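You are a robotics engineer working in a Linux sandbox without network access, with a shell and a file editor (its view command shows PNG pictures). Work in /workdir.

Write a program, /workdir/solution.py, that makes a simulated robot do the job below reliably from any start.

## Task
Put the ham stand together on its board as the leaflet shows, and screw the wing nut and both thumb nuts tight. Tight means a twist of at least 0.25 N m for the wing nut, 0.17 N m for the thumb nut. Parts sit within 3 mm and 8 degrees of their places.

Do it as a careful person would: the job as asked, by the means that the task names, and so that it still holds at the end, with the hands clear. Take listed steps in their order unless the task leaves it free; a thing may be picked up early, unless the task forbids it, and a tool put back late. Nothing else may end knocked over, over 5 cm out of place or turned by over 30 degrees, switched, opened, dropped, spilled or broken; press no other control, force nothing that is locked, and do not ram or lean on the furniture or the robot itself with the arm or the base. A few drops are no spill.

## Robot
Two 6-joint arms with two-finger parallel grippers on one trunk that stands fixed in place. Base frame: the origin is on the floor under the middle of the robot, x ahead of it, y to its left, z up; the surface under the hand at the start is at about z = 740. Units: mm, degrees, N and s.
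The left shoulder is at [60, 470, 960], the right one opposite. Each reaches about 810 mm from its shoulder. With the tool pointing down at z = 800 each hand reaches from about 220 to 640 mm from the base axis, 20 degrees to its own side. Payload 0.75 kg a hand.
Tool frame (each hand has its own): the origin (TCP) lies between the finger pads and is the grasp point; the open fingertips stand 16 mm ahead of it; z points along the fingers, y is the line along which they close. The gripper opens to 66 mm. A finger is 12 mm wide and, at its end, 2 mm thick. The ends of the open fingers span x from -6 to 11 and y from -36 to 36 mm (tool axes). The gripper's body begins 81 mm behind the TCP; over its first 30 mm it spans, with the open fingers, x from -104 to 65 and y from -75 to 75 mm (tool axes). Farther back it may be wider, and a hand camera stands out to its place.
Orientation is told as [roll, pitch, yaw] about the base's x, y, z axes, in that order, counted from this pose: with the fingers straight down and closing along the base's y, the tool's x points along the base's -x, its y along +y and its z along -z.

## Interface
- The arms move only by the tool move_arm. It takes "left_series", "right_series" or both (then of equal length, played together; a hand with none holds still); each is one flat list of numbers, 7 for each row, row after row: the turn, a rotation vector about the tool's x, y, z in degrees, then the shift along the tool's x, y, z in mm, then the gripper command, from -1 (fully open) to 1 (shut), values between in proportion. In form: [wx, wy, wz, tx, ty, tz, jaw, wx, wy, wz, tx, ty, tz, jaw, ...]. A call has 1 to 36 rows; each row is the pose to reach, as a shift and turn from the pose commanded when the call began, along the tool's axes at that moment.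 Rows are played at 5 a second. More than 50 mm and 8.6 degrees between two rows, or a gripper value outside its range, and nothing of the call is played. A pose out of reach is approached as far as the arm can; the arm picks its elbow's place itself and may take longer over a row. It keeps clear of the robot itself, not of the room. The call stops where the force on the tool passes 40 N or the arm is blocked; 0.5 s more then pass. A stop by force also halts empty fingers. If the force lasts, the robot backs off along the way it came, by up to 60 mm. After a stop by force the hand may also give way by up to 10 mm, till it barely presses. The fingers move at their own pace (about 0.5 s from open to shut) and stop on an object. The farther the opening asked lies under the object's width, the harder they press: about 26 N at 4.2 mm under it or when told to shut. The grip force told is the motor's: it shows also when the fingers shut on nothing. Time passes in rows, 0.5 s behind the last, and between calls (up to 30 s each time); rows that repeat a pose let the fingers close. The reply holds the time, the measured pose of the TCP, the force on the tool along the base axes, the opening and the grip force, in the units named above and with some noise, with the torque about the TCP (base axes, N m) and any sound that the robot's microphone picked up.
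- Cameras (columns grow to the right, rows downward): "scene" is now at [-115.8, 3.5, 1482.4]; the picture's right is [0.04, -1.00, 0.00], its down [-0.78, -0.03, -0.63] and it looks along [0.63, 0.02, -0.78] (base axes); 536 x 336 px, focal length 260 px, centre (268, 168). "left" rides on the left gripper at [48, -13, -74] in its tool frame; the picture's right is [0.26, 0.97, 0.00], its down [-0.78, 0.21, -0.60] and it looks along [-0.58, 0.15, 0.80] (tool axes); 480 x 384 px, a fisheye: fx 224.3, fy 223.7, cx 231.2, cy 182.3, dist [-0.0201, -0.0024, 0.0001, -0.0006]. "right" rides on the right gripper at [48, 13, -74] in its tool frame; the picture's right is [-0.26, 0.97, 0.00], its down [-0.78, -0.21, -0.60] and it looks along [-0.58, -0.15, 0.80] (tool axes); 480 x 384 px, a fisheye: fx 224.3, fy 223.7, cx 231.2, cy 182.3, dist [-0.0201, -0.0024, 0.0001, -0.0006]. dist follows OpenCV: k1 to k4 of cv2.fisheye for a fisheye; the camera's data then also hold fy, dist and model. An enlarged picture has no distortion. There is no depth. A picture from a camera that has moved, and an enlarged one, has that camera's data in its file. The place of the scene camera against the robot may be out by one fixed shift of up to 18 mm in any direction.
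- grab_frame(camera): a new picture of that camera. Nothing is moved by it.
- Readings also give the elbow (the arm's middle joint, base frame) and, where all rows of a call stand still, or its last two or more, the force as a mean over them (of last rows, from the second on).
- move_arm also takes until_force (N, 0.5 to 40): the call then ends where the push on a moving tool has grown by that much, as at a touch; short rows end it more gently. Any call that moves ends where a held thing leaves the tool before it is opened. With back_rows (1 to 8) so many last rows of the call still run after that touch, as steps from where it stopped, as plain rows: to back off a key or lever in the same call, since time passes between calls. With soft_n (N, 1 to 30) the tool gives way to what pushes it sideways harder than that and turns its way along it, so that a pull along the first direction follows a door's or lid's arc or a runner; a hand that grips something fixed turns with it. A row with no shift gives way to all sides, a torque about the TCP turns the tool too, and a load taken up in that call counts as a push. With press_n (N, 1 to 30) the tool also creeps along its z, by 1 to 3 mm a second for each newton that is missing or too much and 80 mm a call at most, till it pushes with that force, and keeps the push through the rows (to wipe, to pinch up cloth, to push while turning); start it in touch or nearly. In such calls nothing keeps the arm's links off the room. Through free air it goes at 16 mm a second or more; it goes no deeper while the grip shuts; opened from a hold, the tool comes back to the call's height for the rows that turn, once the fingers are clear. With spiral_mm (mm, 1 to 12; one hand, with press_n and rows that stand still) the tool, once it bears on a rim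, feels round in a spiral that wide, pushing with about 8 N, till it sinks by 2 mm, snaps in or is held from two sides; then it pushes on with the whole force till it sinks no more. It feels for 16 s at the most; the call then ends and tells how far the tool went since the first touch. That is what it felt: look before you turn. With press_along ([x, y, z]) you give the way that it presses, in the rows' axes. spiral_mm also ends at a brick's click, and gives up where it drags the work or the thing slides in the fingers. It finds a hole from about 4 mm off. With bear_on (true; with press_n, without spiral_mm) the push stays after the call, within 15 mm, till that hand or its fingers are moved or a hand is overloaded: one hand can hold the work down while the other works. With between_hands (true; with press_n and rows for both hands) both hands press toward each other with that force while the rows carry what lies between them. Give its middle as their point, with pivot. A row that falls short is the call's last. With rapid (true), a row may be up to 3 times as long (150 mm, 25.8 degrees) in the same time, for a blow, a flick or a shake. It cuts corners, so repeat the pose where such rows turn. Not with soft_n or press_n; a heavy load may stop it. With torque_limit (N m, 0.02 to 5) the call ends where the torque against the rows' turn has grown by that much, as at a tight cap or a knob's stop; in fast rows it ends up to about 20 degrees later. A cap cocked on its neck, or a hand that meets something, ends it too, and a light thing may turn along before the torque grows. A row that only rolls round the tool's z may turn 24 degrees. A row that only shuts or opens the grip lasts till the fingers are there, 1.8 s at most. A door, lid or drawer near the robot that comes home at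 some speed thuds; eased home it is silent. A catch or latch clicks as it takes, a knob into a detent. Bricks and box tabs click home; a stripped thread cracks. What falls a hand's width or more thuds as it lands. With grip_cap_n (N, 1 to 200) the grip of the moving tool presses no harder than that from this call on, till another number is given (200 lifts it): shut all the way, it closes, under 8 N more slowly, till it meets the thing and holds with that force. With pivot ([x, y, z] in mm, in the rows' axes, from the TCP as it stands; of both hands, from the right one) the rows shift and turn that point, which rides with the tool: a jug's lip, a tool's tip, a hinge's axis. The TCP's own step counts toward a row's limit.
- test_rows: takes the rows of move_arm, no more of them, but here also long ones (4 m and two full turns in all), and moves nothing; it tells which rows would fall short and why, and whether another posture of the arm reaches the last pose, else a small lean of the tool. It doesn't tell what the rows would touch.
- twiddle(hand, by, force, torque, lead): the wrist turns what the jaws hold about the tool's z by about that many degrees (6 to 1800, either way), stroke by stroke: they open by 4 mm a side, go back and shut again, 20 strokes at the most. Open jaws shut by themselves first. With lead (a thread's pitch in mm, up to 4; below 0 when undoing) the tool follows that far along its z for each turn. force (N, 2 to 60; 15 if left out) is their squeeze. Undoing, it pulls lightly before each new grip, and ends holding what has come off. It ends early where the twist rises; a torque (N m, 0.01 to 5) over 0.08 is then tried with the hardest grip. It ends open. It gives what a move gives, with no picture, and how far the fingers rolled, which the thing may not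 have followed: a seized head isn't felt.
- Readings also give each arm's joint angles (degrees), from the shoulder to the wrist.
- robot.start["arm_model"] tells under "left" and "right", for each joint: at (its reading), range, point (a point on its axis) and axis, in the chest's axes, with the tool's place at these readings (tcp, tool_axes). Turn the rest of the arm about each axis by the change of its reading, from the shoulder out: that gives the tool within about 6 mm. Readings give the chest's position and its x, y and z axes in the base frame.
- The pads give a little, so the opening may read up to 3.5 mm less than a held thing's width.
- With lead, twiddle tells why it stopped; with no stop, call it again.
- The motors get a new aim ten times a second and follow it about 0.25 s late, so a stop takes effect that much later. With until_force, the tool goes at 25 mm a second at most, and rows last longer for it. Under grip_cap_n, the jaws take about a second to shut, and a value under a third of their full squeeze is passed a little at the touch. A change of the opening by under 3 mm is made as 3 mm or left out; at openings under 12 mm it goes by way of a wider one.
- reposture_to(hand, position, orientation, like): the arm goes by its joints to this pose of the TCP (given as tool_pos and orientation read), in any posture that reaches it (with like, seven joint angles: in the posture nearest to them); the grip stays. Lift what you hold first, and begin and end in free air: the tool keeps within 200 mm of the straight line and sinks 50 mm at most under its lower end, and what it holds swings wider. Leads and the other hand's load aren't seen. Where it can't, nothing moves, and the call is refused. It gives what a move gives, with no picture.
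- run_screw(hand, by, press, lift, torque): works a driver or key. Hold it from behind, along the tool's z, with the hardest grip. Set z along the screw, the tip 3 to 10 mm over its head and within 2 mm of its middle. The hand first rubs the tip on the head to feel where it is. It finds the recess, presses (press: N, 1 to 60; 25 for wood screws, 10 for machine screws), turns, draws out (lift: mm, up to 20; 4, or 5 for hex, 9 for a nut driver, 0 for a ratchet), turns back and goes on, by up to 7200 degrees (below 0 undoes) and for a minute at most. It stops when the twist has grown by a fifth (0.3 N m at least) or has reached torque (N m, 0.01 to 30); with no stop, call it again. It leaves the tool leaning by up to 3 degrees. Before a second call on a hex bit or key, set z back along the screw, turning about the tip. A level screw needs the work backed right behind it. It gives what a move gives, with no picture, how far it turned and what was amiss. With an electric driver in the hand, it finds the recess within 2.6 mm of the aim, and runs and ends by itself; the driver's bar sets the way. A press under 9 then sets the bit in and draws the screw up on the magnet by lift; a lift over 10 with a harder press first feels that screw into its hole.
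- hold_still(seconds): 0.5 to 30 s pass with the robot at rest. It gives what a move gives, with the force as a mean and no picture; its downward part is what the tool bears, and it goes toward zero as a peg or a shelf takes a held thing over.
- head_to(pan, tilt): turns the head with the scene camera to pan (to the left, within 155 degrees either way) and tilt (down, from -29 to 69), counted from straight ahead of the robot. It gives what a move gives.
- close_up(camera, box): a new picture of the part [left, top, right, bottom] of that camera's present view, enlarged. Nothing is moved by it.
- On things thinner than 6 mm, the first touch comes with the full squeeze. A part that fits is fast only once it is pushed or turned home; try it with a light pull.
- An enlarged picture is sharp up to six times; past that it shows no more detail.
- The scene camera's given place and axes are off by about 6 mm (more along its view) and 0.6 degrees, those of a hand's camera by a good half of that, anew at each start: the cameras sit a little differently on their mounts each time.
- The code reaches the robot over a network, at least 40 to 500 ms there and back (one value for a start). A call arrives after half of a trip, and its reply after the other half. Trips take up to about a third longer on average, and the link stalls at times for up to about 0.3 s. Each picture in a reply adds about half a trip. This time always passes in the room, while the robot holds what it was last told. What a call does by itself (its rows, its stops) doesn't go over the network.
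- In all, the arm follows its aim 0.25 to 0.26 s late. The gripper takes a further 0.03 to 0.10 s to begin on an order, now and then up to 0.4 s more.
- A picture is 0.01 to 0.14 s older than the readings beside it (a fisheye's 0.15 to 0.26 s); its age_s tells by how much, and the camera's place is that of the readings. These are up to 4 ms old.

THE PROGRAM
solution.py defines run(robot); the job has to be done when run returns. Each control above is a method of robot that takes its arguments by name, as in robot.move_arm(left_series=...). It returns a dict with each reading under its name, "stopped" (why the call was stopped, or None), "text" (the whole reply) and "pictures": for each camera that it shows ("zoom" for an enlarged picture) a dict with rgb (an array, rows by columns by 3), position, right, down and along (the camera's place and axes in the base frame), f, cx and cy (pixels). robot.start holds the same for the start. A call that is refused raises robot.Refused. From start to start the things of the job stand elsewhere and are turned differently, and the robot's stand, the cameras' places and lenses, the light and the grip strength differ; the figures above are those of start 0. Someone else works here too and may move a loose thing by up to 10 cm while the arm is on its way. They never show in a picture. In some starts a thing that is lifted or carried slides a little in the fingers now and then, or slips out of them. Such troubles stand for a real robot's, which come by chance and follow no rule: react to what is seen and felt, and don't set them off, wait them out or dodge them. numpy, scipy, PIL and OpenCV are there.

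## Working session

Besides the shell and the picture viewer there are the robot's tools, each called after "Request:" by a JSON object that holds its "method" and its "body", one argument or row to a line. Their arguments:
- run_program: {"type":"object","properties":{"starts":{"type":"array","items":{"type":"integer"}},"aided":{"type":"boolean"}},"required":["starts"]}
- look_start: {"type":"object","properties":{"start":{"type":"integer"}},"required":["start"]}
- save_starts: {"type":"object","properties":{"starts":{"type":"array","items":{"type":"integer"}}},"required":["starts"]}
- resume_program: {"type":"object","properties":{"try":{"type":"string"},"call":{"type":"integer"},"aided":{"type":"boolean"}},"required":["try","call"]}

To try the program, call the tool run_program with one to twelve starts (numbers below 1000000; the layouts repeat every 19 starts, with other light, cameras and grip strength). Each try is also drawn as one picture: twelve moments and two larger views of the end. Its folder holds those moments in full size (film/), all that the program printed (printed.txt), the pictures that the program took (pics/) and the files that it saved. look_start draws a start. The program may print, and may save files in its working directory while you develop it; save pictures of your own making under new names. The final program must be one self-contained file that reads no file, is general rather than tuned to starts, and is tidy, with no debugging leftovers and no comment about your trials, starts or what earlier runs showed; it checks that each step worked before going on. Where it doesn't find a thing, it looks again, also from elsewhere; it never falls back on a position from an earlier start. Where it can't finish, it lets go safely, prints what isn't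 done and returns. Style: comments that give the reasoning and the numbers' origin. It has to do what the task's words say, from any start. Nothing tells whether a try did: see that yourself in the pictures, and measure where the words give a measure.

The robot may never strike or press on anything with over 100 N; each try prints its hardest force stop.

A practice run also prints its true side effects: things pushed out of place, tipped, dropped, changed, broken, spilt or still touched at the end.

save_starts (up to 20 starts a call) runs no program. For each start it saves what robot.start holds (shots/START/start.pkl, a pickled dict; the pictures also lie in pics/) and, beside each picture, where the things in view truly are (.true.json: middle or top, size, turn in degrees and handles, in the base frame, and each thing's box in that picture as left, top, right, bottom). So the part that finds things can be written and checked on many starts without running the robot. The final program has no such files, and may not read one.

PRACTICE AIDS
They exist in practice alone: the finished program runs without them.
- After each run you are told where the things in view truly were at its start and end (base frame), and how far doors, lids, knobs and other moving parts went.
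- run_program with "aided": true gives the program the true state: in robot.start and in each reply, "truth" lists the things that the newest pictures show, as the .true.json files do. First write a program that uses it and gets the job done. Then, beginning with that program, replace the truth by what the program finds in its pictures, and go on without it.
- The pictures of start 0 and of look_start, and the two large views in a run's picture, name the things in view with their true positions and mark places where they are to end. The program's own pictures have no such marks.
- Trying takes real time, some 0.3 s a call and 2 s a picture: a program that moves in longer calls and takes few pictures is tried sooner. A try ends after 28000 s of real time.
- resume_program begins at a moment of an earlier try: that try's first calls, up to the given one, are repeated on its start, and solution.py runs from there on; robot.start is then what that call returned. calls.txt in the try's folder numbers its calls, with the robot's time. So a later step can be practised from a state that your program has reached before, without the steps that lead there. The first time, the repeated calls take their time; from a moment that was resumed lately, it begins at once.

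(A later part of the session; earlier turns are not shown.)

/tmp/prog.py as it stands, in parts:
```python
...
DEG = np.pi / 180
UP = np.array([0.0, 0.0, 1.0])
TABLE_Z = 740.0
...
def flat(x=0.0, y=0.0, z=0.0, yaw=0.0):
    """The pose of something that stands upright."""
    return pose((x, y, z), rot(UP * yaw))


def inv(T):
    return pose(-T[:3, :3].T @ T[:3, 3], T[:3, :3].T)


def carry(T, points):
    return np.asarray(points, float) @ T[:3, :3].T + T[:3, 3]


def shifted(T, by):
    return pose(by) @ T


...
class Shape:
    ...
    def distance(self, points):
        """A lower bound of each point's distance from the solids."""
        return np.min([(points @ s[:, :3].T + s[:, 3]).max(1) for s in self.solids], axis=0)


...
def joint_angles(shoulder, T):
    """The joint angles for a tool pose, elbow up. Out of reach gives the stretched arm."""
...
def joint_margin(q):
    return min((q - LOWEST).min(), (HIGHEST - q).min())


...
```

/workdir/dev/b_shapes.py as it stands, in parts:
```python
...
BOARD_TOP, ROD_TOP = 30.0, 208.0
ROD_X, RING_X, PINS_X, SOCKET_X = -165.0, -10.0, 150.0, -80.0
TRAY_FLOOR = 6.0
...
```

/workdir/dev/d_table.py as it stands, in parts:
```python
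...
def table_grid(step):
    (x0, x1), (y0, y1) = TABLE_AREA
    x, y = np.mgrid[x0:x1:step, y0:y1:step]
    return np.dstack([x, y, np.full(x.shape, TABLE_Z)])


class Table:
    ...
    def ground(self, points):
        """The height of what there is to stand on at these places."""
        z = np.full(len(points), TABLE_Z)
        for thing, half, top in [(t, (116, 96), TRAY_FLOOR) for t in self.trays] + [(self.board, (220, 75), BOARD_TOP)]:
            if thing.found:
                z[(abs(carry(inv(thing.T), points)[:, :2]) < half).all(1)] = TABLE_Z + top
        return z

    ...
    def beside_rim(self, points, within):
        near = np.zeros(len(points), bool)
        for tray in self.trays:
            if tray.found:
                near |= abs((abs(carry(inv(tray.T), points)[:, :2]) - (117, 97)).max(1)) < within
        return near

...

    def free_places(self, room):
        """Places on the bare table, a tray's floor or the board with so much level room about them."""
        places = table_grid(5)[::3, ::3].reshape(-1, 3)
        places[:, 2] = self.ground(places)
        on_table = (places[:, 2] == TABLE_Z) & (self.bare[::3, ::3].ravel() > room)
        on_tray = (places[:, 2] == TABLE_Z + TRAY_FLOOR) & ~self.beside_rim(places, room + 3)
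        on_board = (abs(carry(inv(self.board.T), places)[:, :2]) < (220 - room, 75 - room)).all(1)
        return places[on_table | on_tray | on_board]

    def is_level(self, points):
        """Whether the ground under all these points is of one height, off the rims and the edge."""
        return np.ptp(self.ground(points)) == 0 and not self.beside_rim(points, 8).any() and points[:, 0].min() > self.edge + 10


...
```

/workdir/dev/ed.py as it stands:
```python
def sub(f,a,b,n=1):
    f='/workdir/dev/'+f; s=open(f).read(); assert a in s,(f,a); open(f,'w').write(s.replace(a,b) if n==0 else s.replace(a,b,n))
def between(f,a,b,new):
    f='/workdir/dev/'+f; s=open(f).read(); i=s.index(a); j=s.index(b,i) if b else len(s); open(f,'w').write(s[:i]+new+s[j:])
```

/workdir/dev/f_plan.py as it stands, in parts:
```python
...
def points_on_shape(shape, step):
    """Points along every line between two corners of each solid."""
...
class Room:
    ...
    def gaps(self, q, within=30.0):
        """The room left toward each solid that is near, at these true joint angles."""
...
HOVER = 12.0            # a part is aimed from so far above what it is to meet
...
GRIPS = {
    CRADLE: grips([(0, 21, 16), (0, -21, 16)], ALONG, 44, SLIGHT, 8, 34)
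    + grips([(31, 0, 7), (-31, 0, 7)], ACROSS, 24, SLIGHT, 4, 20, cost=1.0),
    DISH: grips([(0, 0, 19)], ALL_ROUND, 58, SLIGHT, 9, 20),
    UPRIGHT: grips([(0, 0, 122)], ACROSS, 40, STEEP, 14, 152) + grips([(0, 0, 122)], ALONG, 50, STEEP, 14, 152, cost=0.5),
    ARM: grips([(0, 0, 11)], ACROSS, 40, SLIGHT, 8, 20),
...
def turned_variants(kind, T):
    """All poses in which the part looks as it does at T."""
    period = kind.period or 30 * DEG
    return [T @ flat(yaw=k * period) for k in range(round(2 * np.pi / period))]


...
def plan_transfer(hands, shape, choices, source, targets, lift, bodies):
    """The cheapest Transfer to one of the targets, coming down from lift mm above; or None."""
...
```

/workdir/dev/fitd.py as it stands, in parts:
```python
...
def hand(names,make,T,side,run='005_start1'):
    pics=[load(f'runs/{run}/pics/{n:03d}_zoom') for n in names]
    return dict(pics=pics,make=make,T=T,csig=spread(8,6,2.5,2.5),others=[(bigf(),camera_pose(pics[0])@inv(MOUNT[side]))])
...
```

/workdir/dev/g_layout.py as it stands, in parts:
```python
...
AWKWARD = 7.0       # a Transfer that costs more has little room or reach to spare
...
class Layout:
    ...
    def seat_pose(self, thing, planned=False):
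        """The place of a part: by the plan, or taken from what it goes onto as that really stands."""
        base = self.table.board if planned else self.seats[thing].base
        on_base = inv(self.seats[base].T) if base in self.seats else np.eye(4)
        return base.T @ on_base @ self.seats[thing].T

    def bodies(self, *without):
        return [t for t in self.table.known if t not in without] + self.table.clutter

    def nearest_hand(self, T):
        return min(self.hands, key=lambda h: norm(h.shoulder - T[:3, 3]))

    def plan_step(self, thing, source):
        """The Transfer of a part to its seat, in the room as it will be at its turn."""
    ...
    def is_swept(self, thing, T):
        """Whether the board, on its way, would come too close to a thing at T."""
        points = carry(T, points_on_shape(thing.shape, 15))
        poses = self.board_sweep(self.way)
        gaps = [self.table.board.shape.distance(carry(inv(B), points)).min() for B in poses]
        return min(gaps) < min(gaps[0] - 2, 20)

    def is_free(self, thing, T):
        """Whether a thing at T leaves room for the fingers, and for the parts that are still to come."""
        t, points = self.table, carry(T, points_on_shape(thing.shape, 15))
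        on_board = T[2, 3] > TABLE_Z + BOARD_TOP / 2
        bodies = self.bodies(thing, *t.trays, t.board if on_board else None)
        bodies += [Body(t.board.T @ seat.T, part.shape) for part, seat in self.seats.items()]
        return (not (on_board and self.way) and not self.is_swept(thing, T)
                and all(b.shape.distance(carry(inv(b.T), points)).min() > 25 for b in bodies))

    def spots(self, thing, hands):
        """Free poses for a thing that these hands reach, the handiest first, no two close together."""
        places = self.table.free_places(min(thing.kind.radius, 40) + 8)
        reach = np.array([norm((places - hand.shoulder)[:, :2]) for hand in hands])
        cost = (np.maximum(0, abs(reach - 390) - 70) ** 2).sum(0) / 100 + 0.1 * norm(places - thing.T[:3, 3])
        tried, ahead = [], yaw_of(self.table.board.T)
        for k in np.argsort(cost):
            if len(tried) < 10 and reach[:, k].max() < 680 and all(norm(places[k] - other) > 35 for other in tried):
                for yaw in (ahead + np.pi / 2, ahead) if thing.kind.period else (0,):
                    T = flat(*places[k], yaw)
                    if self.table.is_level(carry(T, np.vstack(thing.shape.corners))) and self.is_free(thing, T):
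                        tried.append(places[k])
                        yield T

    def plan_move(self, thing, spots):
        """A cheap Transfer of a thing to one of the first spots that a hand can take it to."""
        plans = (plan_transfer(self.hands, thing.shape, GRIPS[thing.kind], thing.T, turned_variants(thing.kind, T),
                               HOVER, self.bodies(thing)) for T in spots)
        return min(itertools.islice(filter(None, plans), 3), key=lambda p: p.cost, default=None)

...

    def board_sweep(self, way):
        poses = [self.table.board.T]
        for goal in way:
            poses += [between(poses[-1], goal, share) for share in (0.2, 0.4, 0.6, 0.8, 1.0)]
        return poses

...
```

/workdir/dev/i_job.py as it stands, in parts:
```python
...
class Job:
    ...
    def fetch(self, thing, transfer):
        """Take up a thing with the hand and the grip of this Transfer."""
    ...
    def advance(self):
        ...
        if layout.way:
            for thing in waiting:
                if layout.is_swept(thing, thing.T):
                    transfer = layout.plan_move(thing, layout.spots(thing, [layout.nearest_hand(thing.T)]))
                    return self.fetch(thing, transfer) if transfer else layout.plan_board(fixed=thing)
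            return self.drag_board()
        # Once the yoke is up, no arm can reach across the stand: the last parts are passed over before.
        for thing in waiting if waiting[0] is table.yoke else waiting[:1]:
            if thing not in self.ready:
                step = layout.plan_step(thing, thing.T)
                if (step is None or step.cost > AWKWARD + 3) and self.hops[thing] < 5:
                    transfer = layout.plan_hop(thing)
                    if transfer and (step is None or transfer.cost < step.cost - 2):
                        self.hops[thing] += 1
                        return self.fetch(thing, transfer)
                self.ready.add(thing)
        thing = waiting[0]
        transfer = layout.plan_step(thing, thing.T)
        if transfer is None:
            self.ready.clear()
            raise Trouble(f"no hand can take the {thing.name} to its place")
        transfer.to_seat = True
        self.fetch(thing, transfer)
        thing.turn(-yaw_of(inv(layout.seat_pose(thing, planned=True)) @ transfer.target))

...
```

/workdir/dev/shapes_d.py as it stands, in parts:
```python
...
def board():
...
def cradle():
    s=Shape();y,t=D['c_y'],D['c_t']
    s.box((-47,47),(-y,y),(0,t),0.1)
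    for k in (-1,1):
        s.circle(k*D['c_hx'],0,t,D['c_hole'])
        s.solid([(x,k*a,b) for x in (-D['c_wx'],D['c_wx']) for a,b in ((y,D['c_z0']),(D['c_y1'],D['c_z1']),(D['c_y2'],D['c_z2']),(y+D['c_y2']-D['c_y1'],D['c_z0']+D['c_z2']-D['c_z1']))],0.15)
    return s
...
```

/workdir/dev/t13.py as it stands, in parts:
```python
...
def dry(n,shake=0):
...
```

```bash
cd /workdir/dev; cat t13.py dry.sh t14.py off.py lg.sh vs.py ed.py build.py
```

```text
# dry run of Job.advance over the layouts
from off import *
import time
np.set_printoptions(precision=0,suppress=True,linewidth=200)
class R: pass
def desc(t): return f"{t.hand.side[0]}{t.grip.lean}w{t.grip.width}{'n' if t.grip.opening==t.grip.width+8 and t.grip.width<58 else ''}c{t.cost:.0f}"
def make(n):
    Ts,C,P=pickle.load(open(f'/tmp/found{n}.pkl','rb'));robot=R();robot.start=pickle.load(open(f'/workdir/shots/{n}/start.pkl','rb'))
    prog.Eyes.__init__=lambda *a:None
    job=Job(robot);cam=Frame(job.belief,C,spread(1,1,.1,.1));v=View(P,cam);tb=job.table
    for t,T in zip(tb.things,Ts): t.value=T;t.found=True
    tb.board.value[2,3]=TABLE_Z
    tb.map_ground(v,tb.tints(v))
    for h in job.hands: h.take_reading(pose((250,560*h.sign,1100),DOWN))
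    return job,v
def dry(n,shake=0):
    job,v=make(n);tb,L=job.table,job.layout;out=[];t0=time.time();rng=np.random.default_rng(shake)
    def follow(h,way): h.take_reading(chain(h.shoulder,way[-1])[-1])
    Hand.follow=follow
    def lift(h,d): h.take_reading(shifted(h.T,UP*d)); out.append('^') if d==45 else 0
    Hand.lift=lift
    def fetch(thing,tr):
        h,g=tr.hand,tr.grip;out.append(f"{thing.name[:3]}:{desc(tr)}"+('' if tr.to_seat else f'{tr.target[:3,3]}'))
        job.park(job.other(h));h.opening=h.width=g.opening;h.transfer=tr
        job.travel(h,shifted(thing.T@g.pose,UP*(g.rise+LOOK_HEIGHT)));h.take_reading(shifted(thing.T@g.pose,UP*35))
        thing.put(inv(g.pose),np.zeros(6),h);h.held=thing;h.width=g.width;h.opening=0;job.ready.discard(thing)
    def let(h,T,parent=None):
        th=h.held;h.held=None;h.take_reading(shifted(T@inv(th.value),UP*(h.transfer.grip.rise+15)));th.put(inv(parent.T)@T if parent else T,np.zeros(6),parent);h.opening=h.width=h.transfer.grip.opening
    def set_down(h):
        job.travel(h,shifted(h.transfer.target,UP*35)@inv(h.held.value));let(h,shifted(h.transfer.target,rng.normal(0,2,3)*(1,1,0)*bool(shake)))
    def fit(h):
        th=h.held;job.bring(h);let(h,L.seat_pose(th),L.seats[th].base);job.stand.append(th)
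        if th.kind in THREADS:
            T=job.turning_pose(h,th);m=min(joint_margin(joint_angles(h.shoulder,shifted(T,UP*z))) for z in(0,45))/DEG
            if m<8: out.append(f'MARGIN{m:.0f}')
    def drag():
        d=L.plan_drag()
        if not d: raise Trouble('drag NONE')
        g=L.way.pop(0);out.append('drag:'+'+'.join(map(desc,d))+f'{g[:2,3]}{yaw_of(g)/DEG:.0f}')
        for tr in d:
            tr.hand.opening=tr.hand.width=tr.grip.opening;job.travel(tr.hand,shifted(tb.board.T@tr.grip.pose,UP*(tr.grip.rise+LOOK_HEIGHT)))
        tb.board.value=g@(flat(*rng.normal(0,3,2),0,rng.normal(0,.7*DEG)) if shake else np.eye(4))
        for tr in d: tr.hand.take_reading(shifted(tb.board.T@tr.grip.pose,UP*35))
    job.fetch,job.set_down,job.fit,job.drag_board,job.watch=fetch,set_down,fit,drag,lambda h:0
    L.plan_board()
    try:
        for _ in range(60):
            if len(job.stand)==10: break
            job.advance()
        else: out.append('LOOP')
    except Trouble as e: out.append(f'TROUBLE {e}')
    print(n,f'{time.time()-t0:.0f}s',*out,flush=True)
    return job,v
if __name__=='__main__':
    for n in sys.argv[2:]: dry(int(n),int(sys.argv[1]))
#!/bin/bash
cd /workdir/dev; s=$1; shift; a=(); b=(); for n in "$@"; do if [ ${#a[@]} -le ${#b[@]} ]; then a+=($n); else b+=($n); fi; done
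python3 t13.py $s ${a[@]} > /tmp/a.txt 2>&1 & sleep 1; python3 t13.py $s ${b[@]} > /tmp/b.txt 2>&1; wait
cat /tmp/a.txt /tmp/b.txt | sort -n | sed 's/\. / /g; s/\.\]/]/g; s/ 740\]/]/g; s/  */ /g; s/\[ /[/g' | cut -c1-330
from t13 import *
def top(n,job=None,v=None,k=1.75):
    if job is None:
        job,v=make(n);job.layout.plan_board()
    tb=job.table
    x,y=np.mgrid[760:150:-k,760:-660:-k];im=v.colour(v.project(np.dstack([x,y,0*x+TABLE_Z]))).astype(np.uint8)[...,::-1].copy()
    px=lambda p:np.c_[(760-p[:,1])/k,(760-p[:,0])/k].round().astype(np.int32)
    def draw(b,c):
        for cs in b.shape.corners: cv2.polylines(im,[cv2.convexHull(px(carry(b.T,cs)))],True,c,1)
    for b in tb.clutter: draw(b,(0,0,255))
    for t in tb.known: draw(t,(0,255,255))
    for B in job.layout.way: draw(Body(B,tb.board.shape),(255,255,0))
    cv2.line(im,tuple(px(np.array([[tb.edge,760]]))[0]),tuple(px(np.array([[tb.edge,-660]]))[0]),(0,255,0))
    for p in tb.free_places(20): cv2.circle(im,tuple(px(p[None])[0]),0,(255,0,0))
    cv2.putText(im,str(n),(5,25),0,1,(255,255,255),2);return im
if __name__=='__main__':
    ims=[top(int(n)) for n in sys.argv[1:]]
    cv2.imwrite('/tmp/m.jpg',np.vstack([np.hstack(ims[i:i+2]) for i in range(0,len(ims),2)]),[1,90])
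# offline access to the built program
import os,sys,pickle
os.environ['OMP_NUM_THREADS']=os.environ['OPENBLAS_NUM_THREADS']='1'
import glob
src=''.join(open(f).read() for f in sorted(glob.glob('/workdir/dev/[a-k]_*.py')))+open('/workdir/dev/z_dev.py').read()
open('/tmp/prog.py','w').write(src); sys.path.insert(0,'/tmp')
import prog
prog.note=lambda *a,**k:None
from prog import *
#!/bin/bash
# lg.sh run from-pattern [exclude] : compact log
awk -v p="$2" 'f||$0~p{f=1;print}' /workdir/runs/$1/log.txt | grep -E '^ *[0-9]+ +[0-9.]+ +[0-9]+ ' | grep -Ev "${3:-@@@}" | sed -E "s/^ *([0-9]+) +[0-9.]+ +[0-9]+ +/\1 /; s/\[ +/[/g; s/ +/ /g; s/ \]/]/g; s/'(name|centre|yaw|tilt|foot_top_z)': //g; s/\.0([],])/\1/g; s/ None$//" | cut -c1-${W:-150}
import sys,cv2,numpy as np
run=sys.argv[1];cols=int(sys.argv[2]);H=int(sys.argv[3]);ims=[cv2.imread(f'/workdir/runs/{run}/v{int(n):03d}.jpg') for n in sys.argv[4:]]
ims=[cv2.resize(i,(int(i.shape[1]*H/i.shape[0]),H),interpolation=cv2.INTER_AREA) for i in ims]
rows=[np.hstack(ims[k:k+cols]) for k in range(0,len(ims),cols)];W=max(r.shape[1] for r in rows)
cv2.imwrite('/tmp/m.jpg',np.vstack([np.pad(r,((0,0),(0,W-r.shape[1]),(0,0))) for r in rows]),[1,92])
def sub(f,a,b,n=1):
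    f='/workdir/dev/'+f; s=open(f).read(); assert a in s,(f,a); open(f,'w').write(s.replace(a,b) if n==0 else s.replace(a,b,n))
def between(f,a,b,new):
    f='/workdir/dev/'+f; s=open(f).read(); i=s.index(a); j=s.index(b,i) if b else len(s); open(f,'w').write(s[:i]+new+s[j:])
import sys,glob,re
mode=sys.argv[1] if len(sys.argv)>1 else 'dev'
s=''.join(open(f).read() for f in sorted(glob.glob('/workdir/dev/[a-k]_*.py')))
if mode=='final':
    s=''.join(l for l in s.splitlines(True) if not l.rstrip().endswith('# DEV'))
else:
    s+=open('/workdir/dev/z_dev.py').read()+open(sys.argv[2] if len(sys.argv)>2 else '/workdir/dev/script.py').read()
compile(s,'solution.py','exec')
open('/workdir/solution.py','w').write(s);print(mode,len(s.splitlines()),'lines')
```

```bash
cd /workdir/dev; ls /tmp/found*.pkl | wc -l; python3 t14.py 0 1 6 12 13 14; ls /workdir/start0/pics
```

```text
19
000_left.json
000_left.png
000_right.json
000_right.png
000_scene.json
000_scene.png
```

View /tmp/m.jpg

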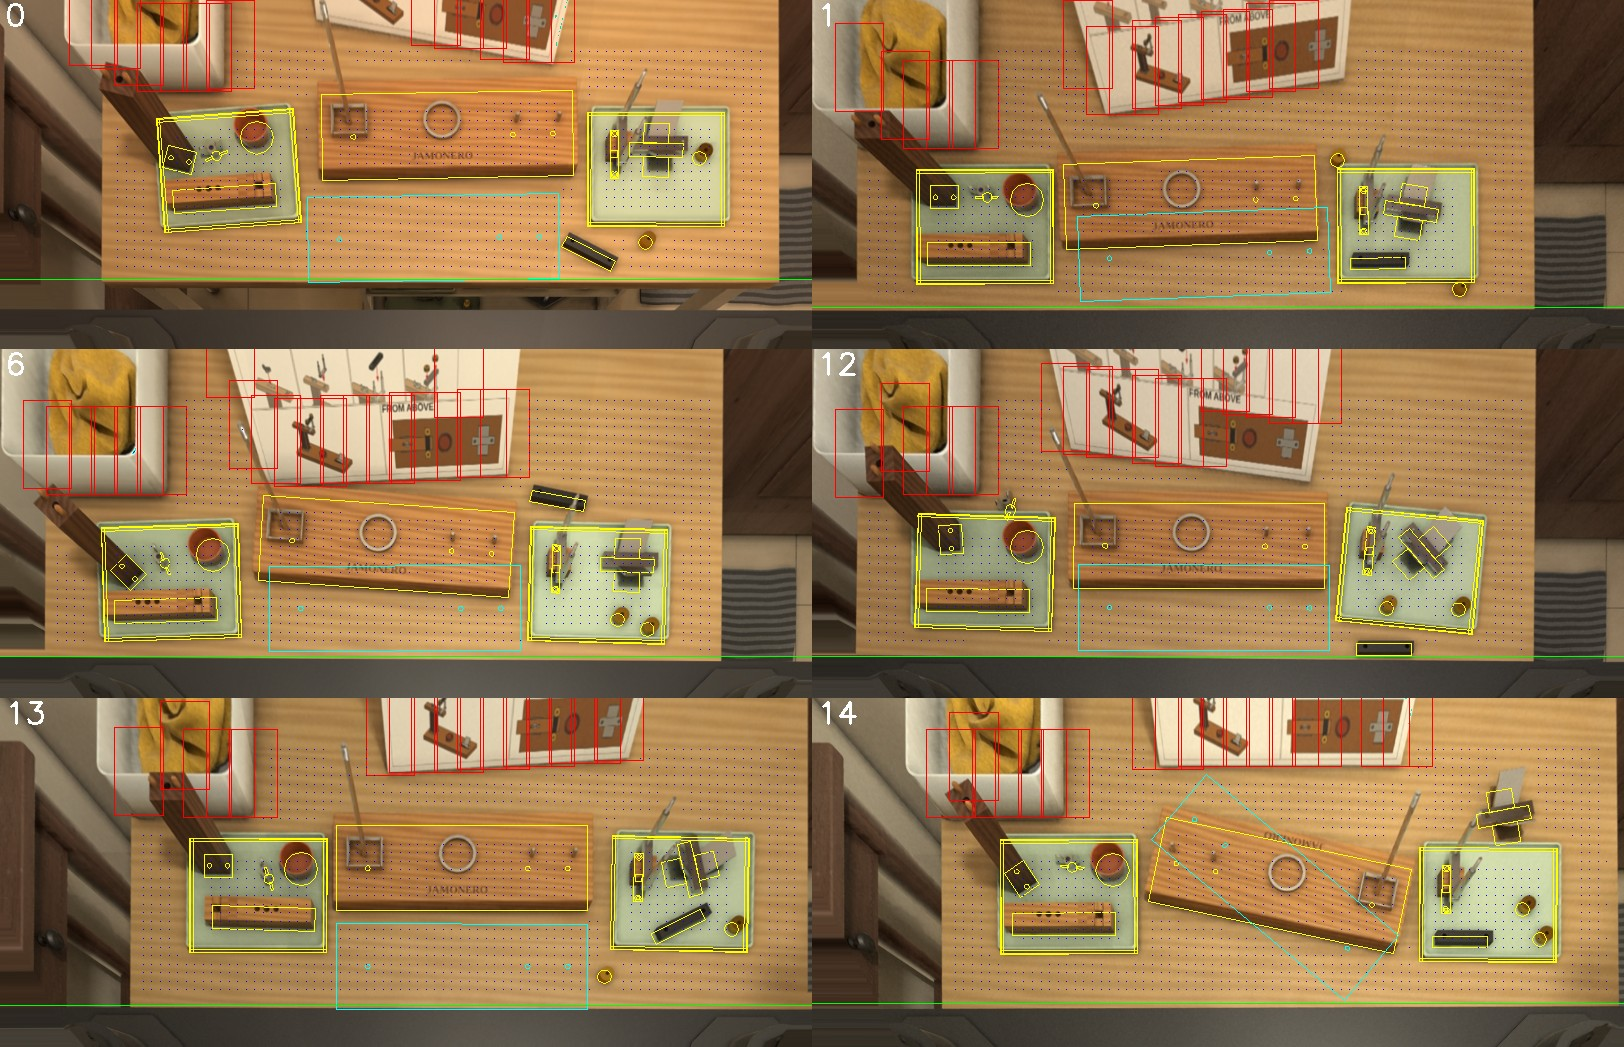

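```bash
cd /workdir/dev; cat > /tmp/e.py <<'EOF'
from ed import *
between('d_table.py','    def free_places','    def is_level','''    def free_places(self, room):
        """Places on the bare table or a tray's floor with so much level room about them."""
        places = table_grid(5)[::3, ::3].reshape(-1, 3)
        places[:, 2] = self.ground(places)
        on_table = (places[:, 2] == TABLE_Z) & (self.bare[::3, ::3].ravel() > room)
        on_tray = (places[:, 2] == TABLE_Z + TRAY_FLOOR) & ~self.beside_rim(places, room + 3)
        return places[on_table | on_tray]

''')
between('g_layout.py','    def is_free','    def spots','''    def is_free(self, thing, T):
        """Whether a thing at T leaves room for the fingers and for the board's way."""
        points = carry(T, points_on_shape(thing.shape, 15))
        return not self.is_swept(thing, T) and all(
            b.shape.distance(carry(inv(b.T), points)).min() > 25 for b in self.bodies(thing, *self.table.trays))

    def is_on_board(self, thing):
        return self.table.ground(thing.T[None, :3, 3])[0] == TABLE_Z + BOARD_TOP

''')
between('g_layout.py','    def plan_move','    def board_sweep','''    def plan_to(self, hands, thing, source, target):
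        return plan_transfer(hands, thing.shape, GRIPS[thing.kind], source, turned_variants(thing.kind, target),
                             HOVER, self.bodies(thing))

    def plan_move(self, thing, spots):
        """A cheap Transfer of a thing to one of the first spots that a hand can take it to."""
        plans = (self.plan_to(self.hands, thing, thing.T, T) for T in spots)
        return min(itertools.islice(filter(None, plans), 3), key=lambda p: p.cost, default=None)

    def plan_hop(self, thing):
        """The next Transfer on a part's way to a place from which it can go to its seat."""
        def is_handy(T):
            step = self.plan_step(thing, T)
            return step is not None and step.cost < AWKWARD

        taker = self.nearest_hand(self.seat_pose(thing, planned=True))
        if self.plan_to([taker], thing, thing.T, thing.T):
            return self.plan_move(thing, filter(is_handy, self.spots(thing, [taker])))
        # The other hand has to pass it over, mostly by the gap between the dish and the cradle.
        gap_spots = [self.table.board.T @ flat(GAP_X, y, BOARD_TOP, 90 * DEG)
                     for y in (-48, -22, 0, 22, 48) if abs(y) + thing.kind.radius < 72]
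        pairs = [(self.plan_to(self.hands, thing, thing.T, T), self.plan_to([taker], thing, T, T))
                 for T in gap_spots + list(self.spots(thing, self.hands))]
        return min(filter(all, pairs), key=lambda p: p[0].cost + p[1].cost, default=[None])[0]

''')
sub('b_shapes.py','ROD_X, RING_X, PINS_X, SOCKET_X = -165.0, -10.0, 150.0, -80.0','ROD_X, SOCKET_X, RING_X, GAP_X, PINS_X = -165.0, -80.0, -10.0, 62.0, 150.0')
between('i_job.py','            if thing not in self.ready:','        thing = waiting[0]','''            if thing not in self.ready:
                step = None if layout.is_on_board(thing) else layout.plan_step(thing, thing.T)
                if (step is None or step.cost > AWKWARD + 3) and self.hops[thing] < 5:
                    transfer = layout.plan_hop(thing)
                    if transfer and (step is None or transfer.cost < step.cost - 2):
                        self.hops[thing] += 1
                        return self.fetch(thing, transfer)
                self.ready.add(thing)
''')
sub('t13.py','for z in(0,45))','for z in(0,25))')
EOF
python3 /tmp/e.py; time ./dry.sh 0 $(seq 0 18)
```

```text
0 10s cla:r0w20c4[340 -555 ] drag:l55w8c4+r0w8c2[344 2]-89 cra:r12w24c10 dis:l0w58c2 upr:l0w40c1 arm:l0w40c3 win:l0w41c4 cla:r0w20c4[340 -60 770] thu:r24w24c5[295 60 770] ^ TROUBLE the right hand finds no free way
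1 8s drag:l55w8c4+r0w8c2[315 75]-88 cra:r0w44c5 dis:l0w58c2 upr:l0w40c1 arm:l0w40c3 win:l0w17c5 cla:r0w20c7[295 15 770] yok:r45w11c2 cla:l0w20c2 TROUBLE no hand can take the thumb nut to its place
2 20s drag:l55w8c4+r0w8c2[345 0]-89 cra:r12w44c4 dis:l0w58c2 upr:l0w40c1 arm:l0w40c3 win:l36w17c7[505 345 746] win:l0w17c4 cla:r0w20c4[340 -60 770] thu:r24w24c7[295 60 770] yok:r30w11c2 cla:l12w20c4 TROUBLE no hand can take the thumb nut to its place
3 22s cla:r0w20c4[520 -555 ] drag:l55w8c4+r0w8c2[348 3]-88 cra:r12w44c4 dis:l12w58c2 upr:l0w40c1 arm:l0w40c3 win:l0w41c4 cla:r0w20c3[340 -60 770] thu:r24w24c5[295 60 770] thu:l36w24c6[400 315 746] thu:r24w24c4[295 60 770] thu:l36w24c6[475 270 746] yok:r30w11c2 cla:l12w20c4 thu:l0w24c3 thu:l0w24c3
4 35s drag:l55w8c4+r0w8c3[303 88]-90 cra:r0w44c4 dis:l0w58c2 upr:l0w40c1 arm:l0w40c4 win:l0w41c4 cla:r0w20c6[295 30 770] thu:r0w24c4[250 -180 ] thu:r0w24c3[250 -180 ] thu:r0w24c3[250 -180 ] thu:r0w24c3[250 -180 ] thu:r0w24c3[250 -180 ] thu:r24w24c8[250 135 770] thu:l24w24c7[370 420 746] ^ TROUBLE the left hand finds no free way
5 11s cla:r0w20c4[430 -300 746] drag:l55w8c4+r15w8c6[360 77]-91 cra:r-12w44c5 dis:l0w58c1 upr:l0w40c1 arm:l0w40c3 win:l36w17c7[430 375 746] win:l0w17c4 cla:r0w20c4[340 15 770] thu:r36w24c7[310 135 770] thu:l36w24c5[430 375 746] thu:r24w24c7[310 135 770] ^ TROUBLE the right hand finds no free way
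6 20s drag:l55w8c4+r0w8c2[307 69]-90 cra:r12w44c4 dis:l0w58c1 upr:l0w40c1 arm:l0w40c3 win:l0w41c4 cla:r0w20c9[295 15 770] thu:r36w24c10[340 135 770] thu:r36w24c12[265 135 770] ^ TROUBLE the right hand finds no free way
7 25s drag:l55w8c4+r0w8c2[349 3]-87 cra:r12w44c4 dis:l0w58c2 upr:l0w40c1 arm:l0w40c3 win:l0w17c6 cla:r12w20c6[340 -60 770] thu:r24w24c6[295 45 770] thu:l24w24c6[445 270 746] thu:r24w24c5[295 45 770] thu:l24w24c6[490 300 746] yok:r30w11c2 cla:l12w20c4 thu:l0w24c3 thu:l0w24c3
8 11s cla:r0w20c6[265 -150 ] drag:l55w8c4+r0w8c2[358 32]-82 cra:r12w44c4 dis:l0w58c1 upr:l0w40c1 arm:l0w40c2 win:l0w17c4 thu:r12w24c4[310 -15 770] thu:r0w24c4[250 -45] yok:r45w11c2 cla:l24w20c9 thu:l0w24c3 thu:l0w24c3
9 8s drag:l55w8c4+r0w8c2[343 4]-89 cra:r12w44c4 dis:l0w58c2 upr:l0w40c1 arm:l0w40c2 win:l0w17c5 cla:r12w20c7[340 -60 770] thu:r24w24c6[295 60 770] ^ TROUBLE the right hand finds no free way
10 26s drag:l55w8c4+r0w8c2[315 10]-91 cra:r12w44c4 dis:l0w58c2 upr:l0w40c1 arm:l0w40c3 win:l0w41c4 cla:r0w20c7[295 -45 770] thu:r36w24c7[370 60 770] thu:l36w24c6[370 315 746] thu:r24w24c9[370 60 770] thu:l36w24c6[430 315 746] yok:r30w11c2 cla:l12w20c4 thu:l0w24c3 thu:l0w24c3
11 27s drag:l55w8c4+r0w8c2[311 5]-89 cra:r12w44c4 dis:l0w58c2 upr:l0w40c1 arm:l0w40c3 win:l0w41c4 cla:r0w20c7[295 -60 770] thu:r36w24c8[265 60 770] thu:r36w24c7[355 75 770] thu:l36w24c6[355 315 746] yok:r30w11c2 cla:l12w20c4 TROUBLE no hand can take the thumb nut to its place
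12 4s drag:l55w8c4+r0w8c2[308 75]-90 cra:r0w44c4 dis:l0w58c2 upr:l0w40c1 arm:l0w40c3 TROUBLE no hand can take the wing nut to its place
13 41s thu:r12w24c4[355 -585 ] drag:l55w8c4+r0w8c2[291 -48]-90 cra:r12w44c4 dis:l12w58c2 upr:l0w40c1 arm:l0w40c3 win:l0w41c4 thu:r0w24c4[250 -90 770] thu:l0w24c5[400 225 746] thu:r0w24c3[250 -90 770] thu:l0w24c5[355 255 746] yok:r15w11c1 cla:r24w20c8 thu:l0w24c3 MARGIN1 thu:l0w24c3
14 1s drag:l15w8c6+r55w8c10[429 -50]50 cra:r0w44c4[295 30] ^ TROUBLE the right hand finds no free way
15 7s drag:l55w8c4+r0w8c2[356 43]-91 cra:r12w44c4 dis:l0w58c2 upr:l0w40c1 arm:l0w40c3 win:l0w41c4 cla:r0w20c5[340 -15 770] thu:r24w24c7[310 105 770] ^ TROUBLE the right hand finds no free way
16 23s cla:r0w20c6[325 -525 ] drag:l55w8c3+r0w8c2[347 -0]-87 cra:r12w44c4 dis:l24w58c3 upr:l0w40c1 arm:l0w40c3 win:l-12w41c10[520 390 746] win:l0w41c5 cla:r0w20c5[340 -60 770] thu:r24w24c6[295 45 770] thu:l24w24c6[445 270 746] ^ thu:r24w24c6[295 45 770] thu:l24w24c6[400 300 746] ^ yok:r30w11c2 cla:l12w20c4 thu:l0w24c3 thu:l0w24c
17 23s drag:l55w8c4+r0w8c2[300 -42]-92 cra:r12w44c4 dis:l12w58c2 upr:l0w40c1 arm:l0w40c3 win:l0w17c4 cla:r0w20c5[295 -105 770] thu:r36w24c7[355 60 770] thu:l36w24c6[400 225 746] thu:r36w24c7[355 60 770] thu:l36w24c6[355 270 746] yok:r15w11c1 cla:r24w20c6 thu:l0w24c4 MARGIN-2 thu:l0w24c3
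18 37s drag:l55w8c4+r0w8c2[313 62]-91 cra:r12w44c4 dis:l0w58c2 upr:l0w40c1 arm:l0w40c3 win:l0w41c8 cla:r0w20c8[295 0 770] thu:r36w24c7[520 -15] thu:r36w24c7[520 -15] thu:r36w24c7[520 -15] thu:r36w24c7[520 -15] thu:r36w24c7[520 -15] thu:r36w24c9[265 120 770] yok:r45w11c2 cla:l0w20c2 TROUBLE no hand can take the thumb nut to its pTraceback (most recent call last):
  File "/tmp/e.py", line 1, in <module>
    from ed import *
ModuleNotFoundError: No module named 'ed'

real	3m9.273s
user	5m59.926s
sys	0m0.827s
```

```bash
cd /workdir/dev; python3 - < /tmp/e.py && time ./dry.sh 0 $(seq 0 18) | sed 's/drag:[^ ]*\[/D[/; s/ dis:l0w58c. upr:l0w40c1 arm:l0w40c./ ../; s/w2[04]//g'
```

```text
0 34s cla:r0c4[340 -555 ] D[344 2]-89 cra:r12c10 .. win:l0w41c4 cla:r0c4[323 -60 770] cla:l0c5[430 300 746] thu:r0c3[297 -61 770] thu:l24c4[490 285 746] thu:r0c3[297 -61 770] thu:l24c4[400 390 746] yok:r30w11c2 cla:l0c2 thu:l0c3 thu:l0c3
1 40s D[315 75]-88 cra:r0w44c5 .. win:l0w17c5 cla:r0c7[295 12 770] cla:l0c4[370 405 746] thu:r0c5[295 12 770] thu:l0c3[505 345] thu:r0c6[295 12 770] thu:l0c3[385 465 746] yok:r45w11c2 cla:l0c2 thu:l0c2 thu:l0c3
2 6s D[345 0]-89 cra:r12w44c4 .. win:l36w17c7[505 345 746] win:l0w17c4 cla:r0c4[324 -62 770] cla:l12c6[430 300 746] ^ TROUBLE the left hand finds no free way
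3 33s cla:r0c4[520 -555 ] D[348 3]-88 cra:r12w44c4 dis:l12w58c2 upr:l0w40c1 arm:l0w40c3 win:l0w41c4 cla:r0c3[328 -60 770] cla:l12c7[430 300 746] thu:r0c3[302 -61 770] thu:l24c4[400 360 746] thu:r12c3[302 -61 770] thu:l24c5[460 360 746] ^ TROUBLE the left hand finds no free way
4 46s D[303 88]-90 cra:r0w44c4 .. win:l0w41c4 cla:r0c6[281 26 770] cla:l0c4[415 405 746] thu:r0c4[255 26 770] thu:l0c3[385 465 746] thu:r0c4[255 26 770] thu:l0c3[415 510 746] yok:r45w11c2 cla:l0c2 thu:l0c3 thu:l0c3
5 39s cla:r0c4[430 -300 746] D[360 77]-91 cra:r-12w44c5 .. win:l36w17c7[430 375 746] win:l0w17c4 cla:r0c4[337 15 770] cla:l0c4[415 405 746] thu:r12c5[311 16 770] thu:l0c3[475 375 746] thu:r0c4[311 16 770] thu:l0c3[475 435 746] yok:r55w11c3 cla:l0c2 thu:l
6 42s D[307 69]-90 cra:r12w44c4 .. win:l0w41c4 cla:r0c9[285 7 770] cla:l0c4[370 405 746] thu:r0c4[259 7 770] thu:l0c3[385 465 746] thu:r0c5[259 7 770] thu:l0c3[400 555 746] yok:r45w11c2 cla:l0c2 thu:l0c3 thu:l0c3
7 33s D[349 3]-87 cra:r12w44c4 .. win:l0w17c6 cla:r12c6[330 -60 770] cla:l12c7[430 300 746] thu:r0c4[304 -61 770] thu:l24c5[400 360 746] thu:r12c4[304 -61 770] thu:l24c5[460 360 746] yok:r30w11c2 cla:l0c2 thu:l0c3 thu:l0c3
8 37s cla:r0c6[265 -150 ] D[358 32]-82 cra:r12w44c4 .. win:l0w17c4 thu:r0c4[319 -36 770] thu:r0c3[250 0] thu:r0c4[319 -36 770] thu:l12c4[385 360 746] yok:r45w11c2 cla:l24c8 thu:l0c2 thu:l0c2
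9 33s D[343 4]-89 cra:r12w44c4 .. win:l0w17c5 cla:r12c7[322 -58 770] cla:l0c5[430 300 746] thu:r0c4[296 -59 770] thu:l24c4[400 360 746] thu:r0c4[296 -59 770] thu:l24c4[460 360 746] ^ TROUBLE the left hand finds no free way
10 39s D[315 10]-91 cra:r12w44c4 .. win:l0w41c4 cla:r0c7[292 -52 770] cla:l0c5[370 345 746] thu:r0c3[266 -51 770] thu:l0c4[430 315 746] thu:r0c4[266 -51 770] thu:l0c4[430 375 746] yok:r30w11c2 cla:l0c2 thu:l0c3 thu:l0c3
11 34s D[311 5]-89 cra:r12w44c4 .. win:l0w41c4 cla:r0c7[290 -57 770] cla:l0c5[385 300 746] thu:r0c4[334 -57 770] thu:l24c5[445 315 746] thu:r0c3[334 -57 770] thu:l24c5[370 390 746] yok:r30w11c2 cla:l0c2 thu:l0c3 thu:l0c3
12 3s D[308 75]-90 cra:r0w44c4 .. TROUBLE no hand can take the wing nut to its place
13 32s thu:r12c4[355 -585 ] D[291 -48]-90 cra:r12w44c4 dis:l12w58c2 upr:l0w40c1 arm:l0w40c3 win:l0w41c4 thu:r0c4[313 -110 770] thu:l24c6[400 225 746] thu:r0c3[313 -110 770] thu:l24c6[355 255 746] yok:r15w11c1 cla:r24c8 thu:l0c3 thu:l0c3
14 2s D[429 -50]50 cra:r0w44c4[295 30] ^ TROUBLE the right hand finds no free way
15 21s D[356 43]-91 cra:r12w44c4 .. win:l0w41c4 cla:r0c5[333 -19 770] cla:l0c4[415 390 746] thu:r0c3[307 -18 770] thu:l0c4[430 330 746] ^ TROUBLE the left hand finds no free way
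16 29s cla:r0c6[325 -525 ] D[347 -0]-87 cra:r12w44c4 dis:l24w58c3 upr:l0w40c1 arm:l0w40c3 win:l-12w41c10[520 390 746] win:l0w41c5 cla:r0c5[328 -63 770] cla:l12c7[430 300 746] thu:r0c4[302 -64 770] thu:l24c5[490 285 746] thu:r24c6[302 -64 770] thu:l24c4[295 300] yok:r30w11c2 cla:l0c2 thu:
17 25s D[300 -42]-92 cra:r12w44c4 dis:l12w58c2 upr:l0w40c1 arm:l0w40c3 win:l0w17c4 cla:r0c5[276 -103 770] cla:l12c9[340 255 746] thu:r0c4[319 -105 770] thu:l24c5[400 300 746] thu:r0c4[319 -105 770] thu:l24c5[340 315 746] yok:r15w11c1 cla:l24c5 thu:l0c4 thu:l0c3
18 42s D[313 62]-91 cra:r12w44c4 .. win:l0w41c8 cla:r0c7[290 0 770] cla:l0c4[370 405 746] thu:r0c4[264 1 770] thu:l0c3[505 345] thu:r0c4[264 1 770] thu:l0c3[385 510 746] yok:r45w11c2 cla:l0c2 thu:l0c2 thu:l0c3
real	4m52.110s
user	9m28.945s
sys	0m0.764s
```

```bash
cd /workdir/dev; cat > t15.py <<'EOF'
from t13 import *
orig=Job.travel
def travel(self,hand,goal):
    try: return orig(self,hand,goal)
    except Trouble:
        room=self.room(hand);q=joint_angles(hand.shoulder,goal)
        print('FAIL',hand.side,hand.held and hand.held.name,'from',hand.T[:3,3],hand.true_q/DEG,room.gaps(hand.true_q).min(),'to',goal[:3,3],q/DEG,room.gaps(q).min())
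        pickle.dump((hand.true_q,q),open('/tmp/fail.pkl','wb'))
        for k in range(0,200,20): 
            qq=joint_angles(hand.shoulder,shifted(goal,UP*k));print('  up',k,round(room.gaps(qq).min()),round(joint_margin(qq)/DEG),end=';')
        print()
        raise
Job.travel=travel
for n in sys.argv[1:]: dry(int(n))
EOF
python3 t15.py 2 14 15 | cut -c1-400
```

```text
FAIL left clamp bar from [318. -62. 867.] [-68.  54. -48.  11.  80. 110.] 30.0 to [430. 294. 798.] [-30.  30.  11.  12.  56.  51.] -4.438462050536032
  up 0 -4 34;  up 20 -8 36;  up 40 -6 38;  up 60 -3 40;  up 80 15 42;  up 100 30 44;  up 120 30 45;  up 140 30 42;  up 160 30 39;  up 180 30 35;
2 6s drag:l55w8c4+r0w8c2[345.   0.]-89 cra:r12w44c4 dis:l0w58c2 upr:l0w40c1 arm:l0w40c3 win:l36w17c7[505. 345. 746.] win:l0w17c4 cla:r0w20c4[324. -62. 770.] cla:l12w20c6[430. 300. 746.] ^ TROUBLE the left hand finds no free way
FAIL right None from [ 323. -176.  906.] [ 57.  47. -27. -22. 121. -25.] 25.48322637733594 to [ 536. -453.  828.] [ 2. 34. -4.  0. 60. -8.] 30.0
  up 0 30 30;  up 20 30 32;  up 40 30 34;  up 60 30 35;  up 80 30 37;  up 100 30 38;  up 120 30 39;  up 140 30 38;  up 160 30 34;  up 180 30 30;
14 2s drag:l15w8c6+r55w8c10[429. -50.]50 cra:r0w44c4[295.  30. 740.] ^ TROUBLE the right hand finds no free way
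FAIL left thumb nut from [307. -18. 868.] [-63.  45. -33.   0.  78. -17.] 30.0 to [430. 330. 799.] [-21.  25.  19.   0.  46.  54.] -11.156232578141555
  up 0 -11 34;  up 20 -10 37;  up 40 -11 40;  up 60 4 44;  up 80 24 47;  up 100 28 50;  up 120 30 52;  up 140 30 50;  up 160 30 47;  up 180 30 43;
15 21s drag:l55w8c4+r0w8c2[356.  43.]-91 cra:r12w44c4 dis:l0w58c2 upr:l0w40c1 arm:l0w40c3 win:l0w41c4 cla:r0w20c5[333. -19. 770.] cla:l0w20c4[415. 390. 746.] thu:r0w24c3[307. -18. 770.] thu:l0w24c4[430. 330. 746.] ^ TROUBLE the left hand finds no free way
```

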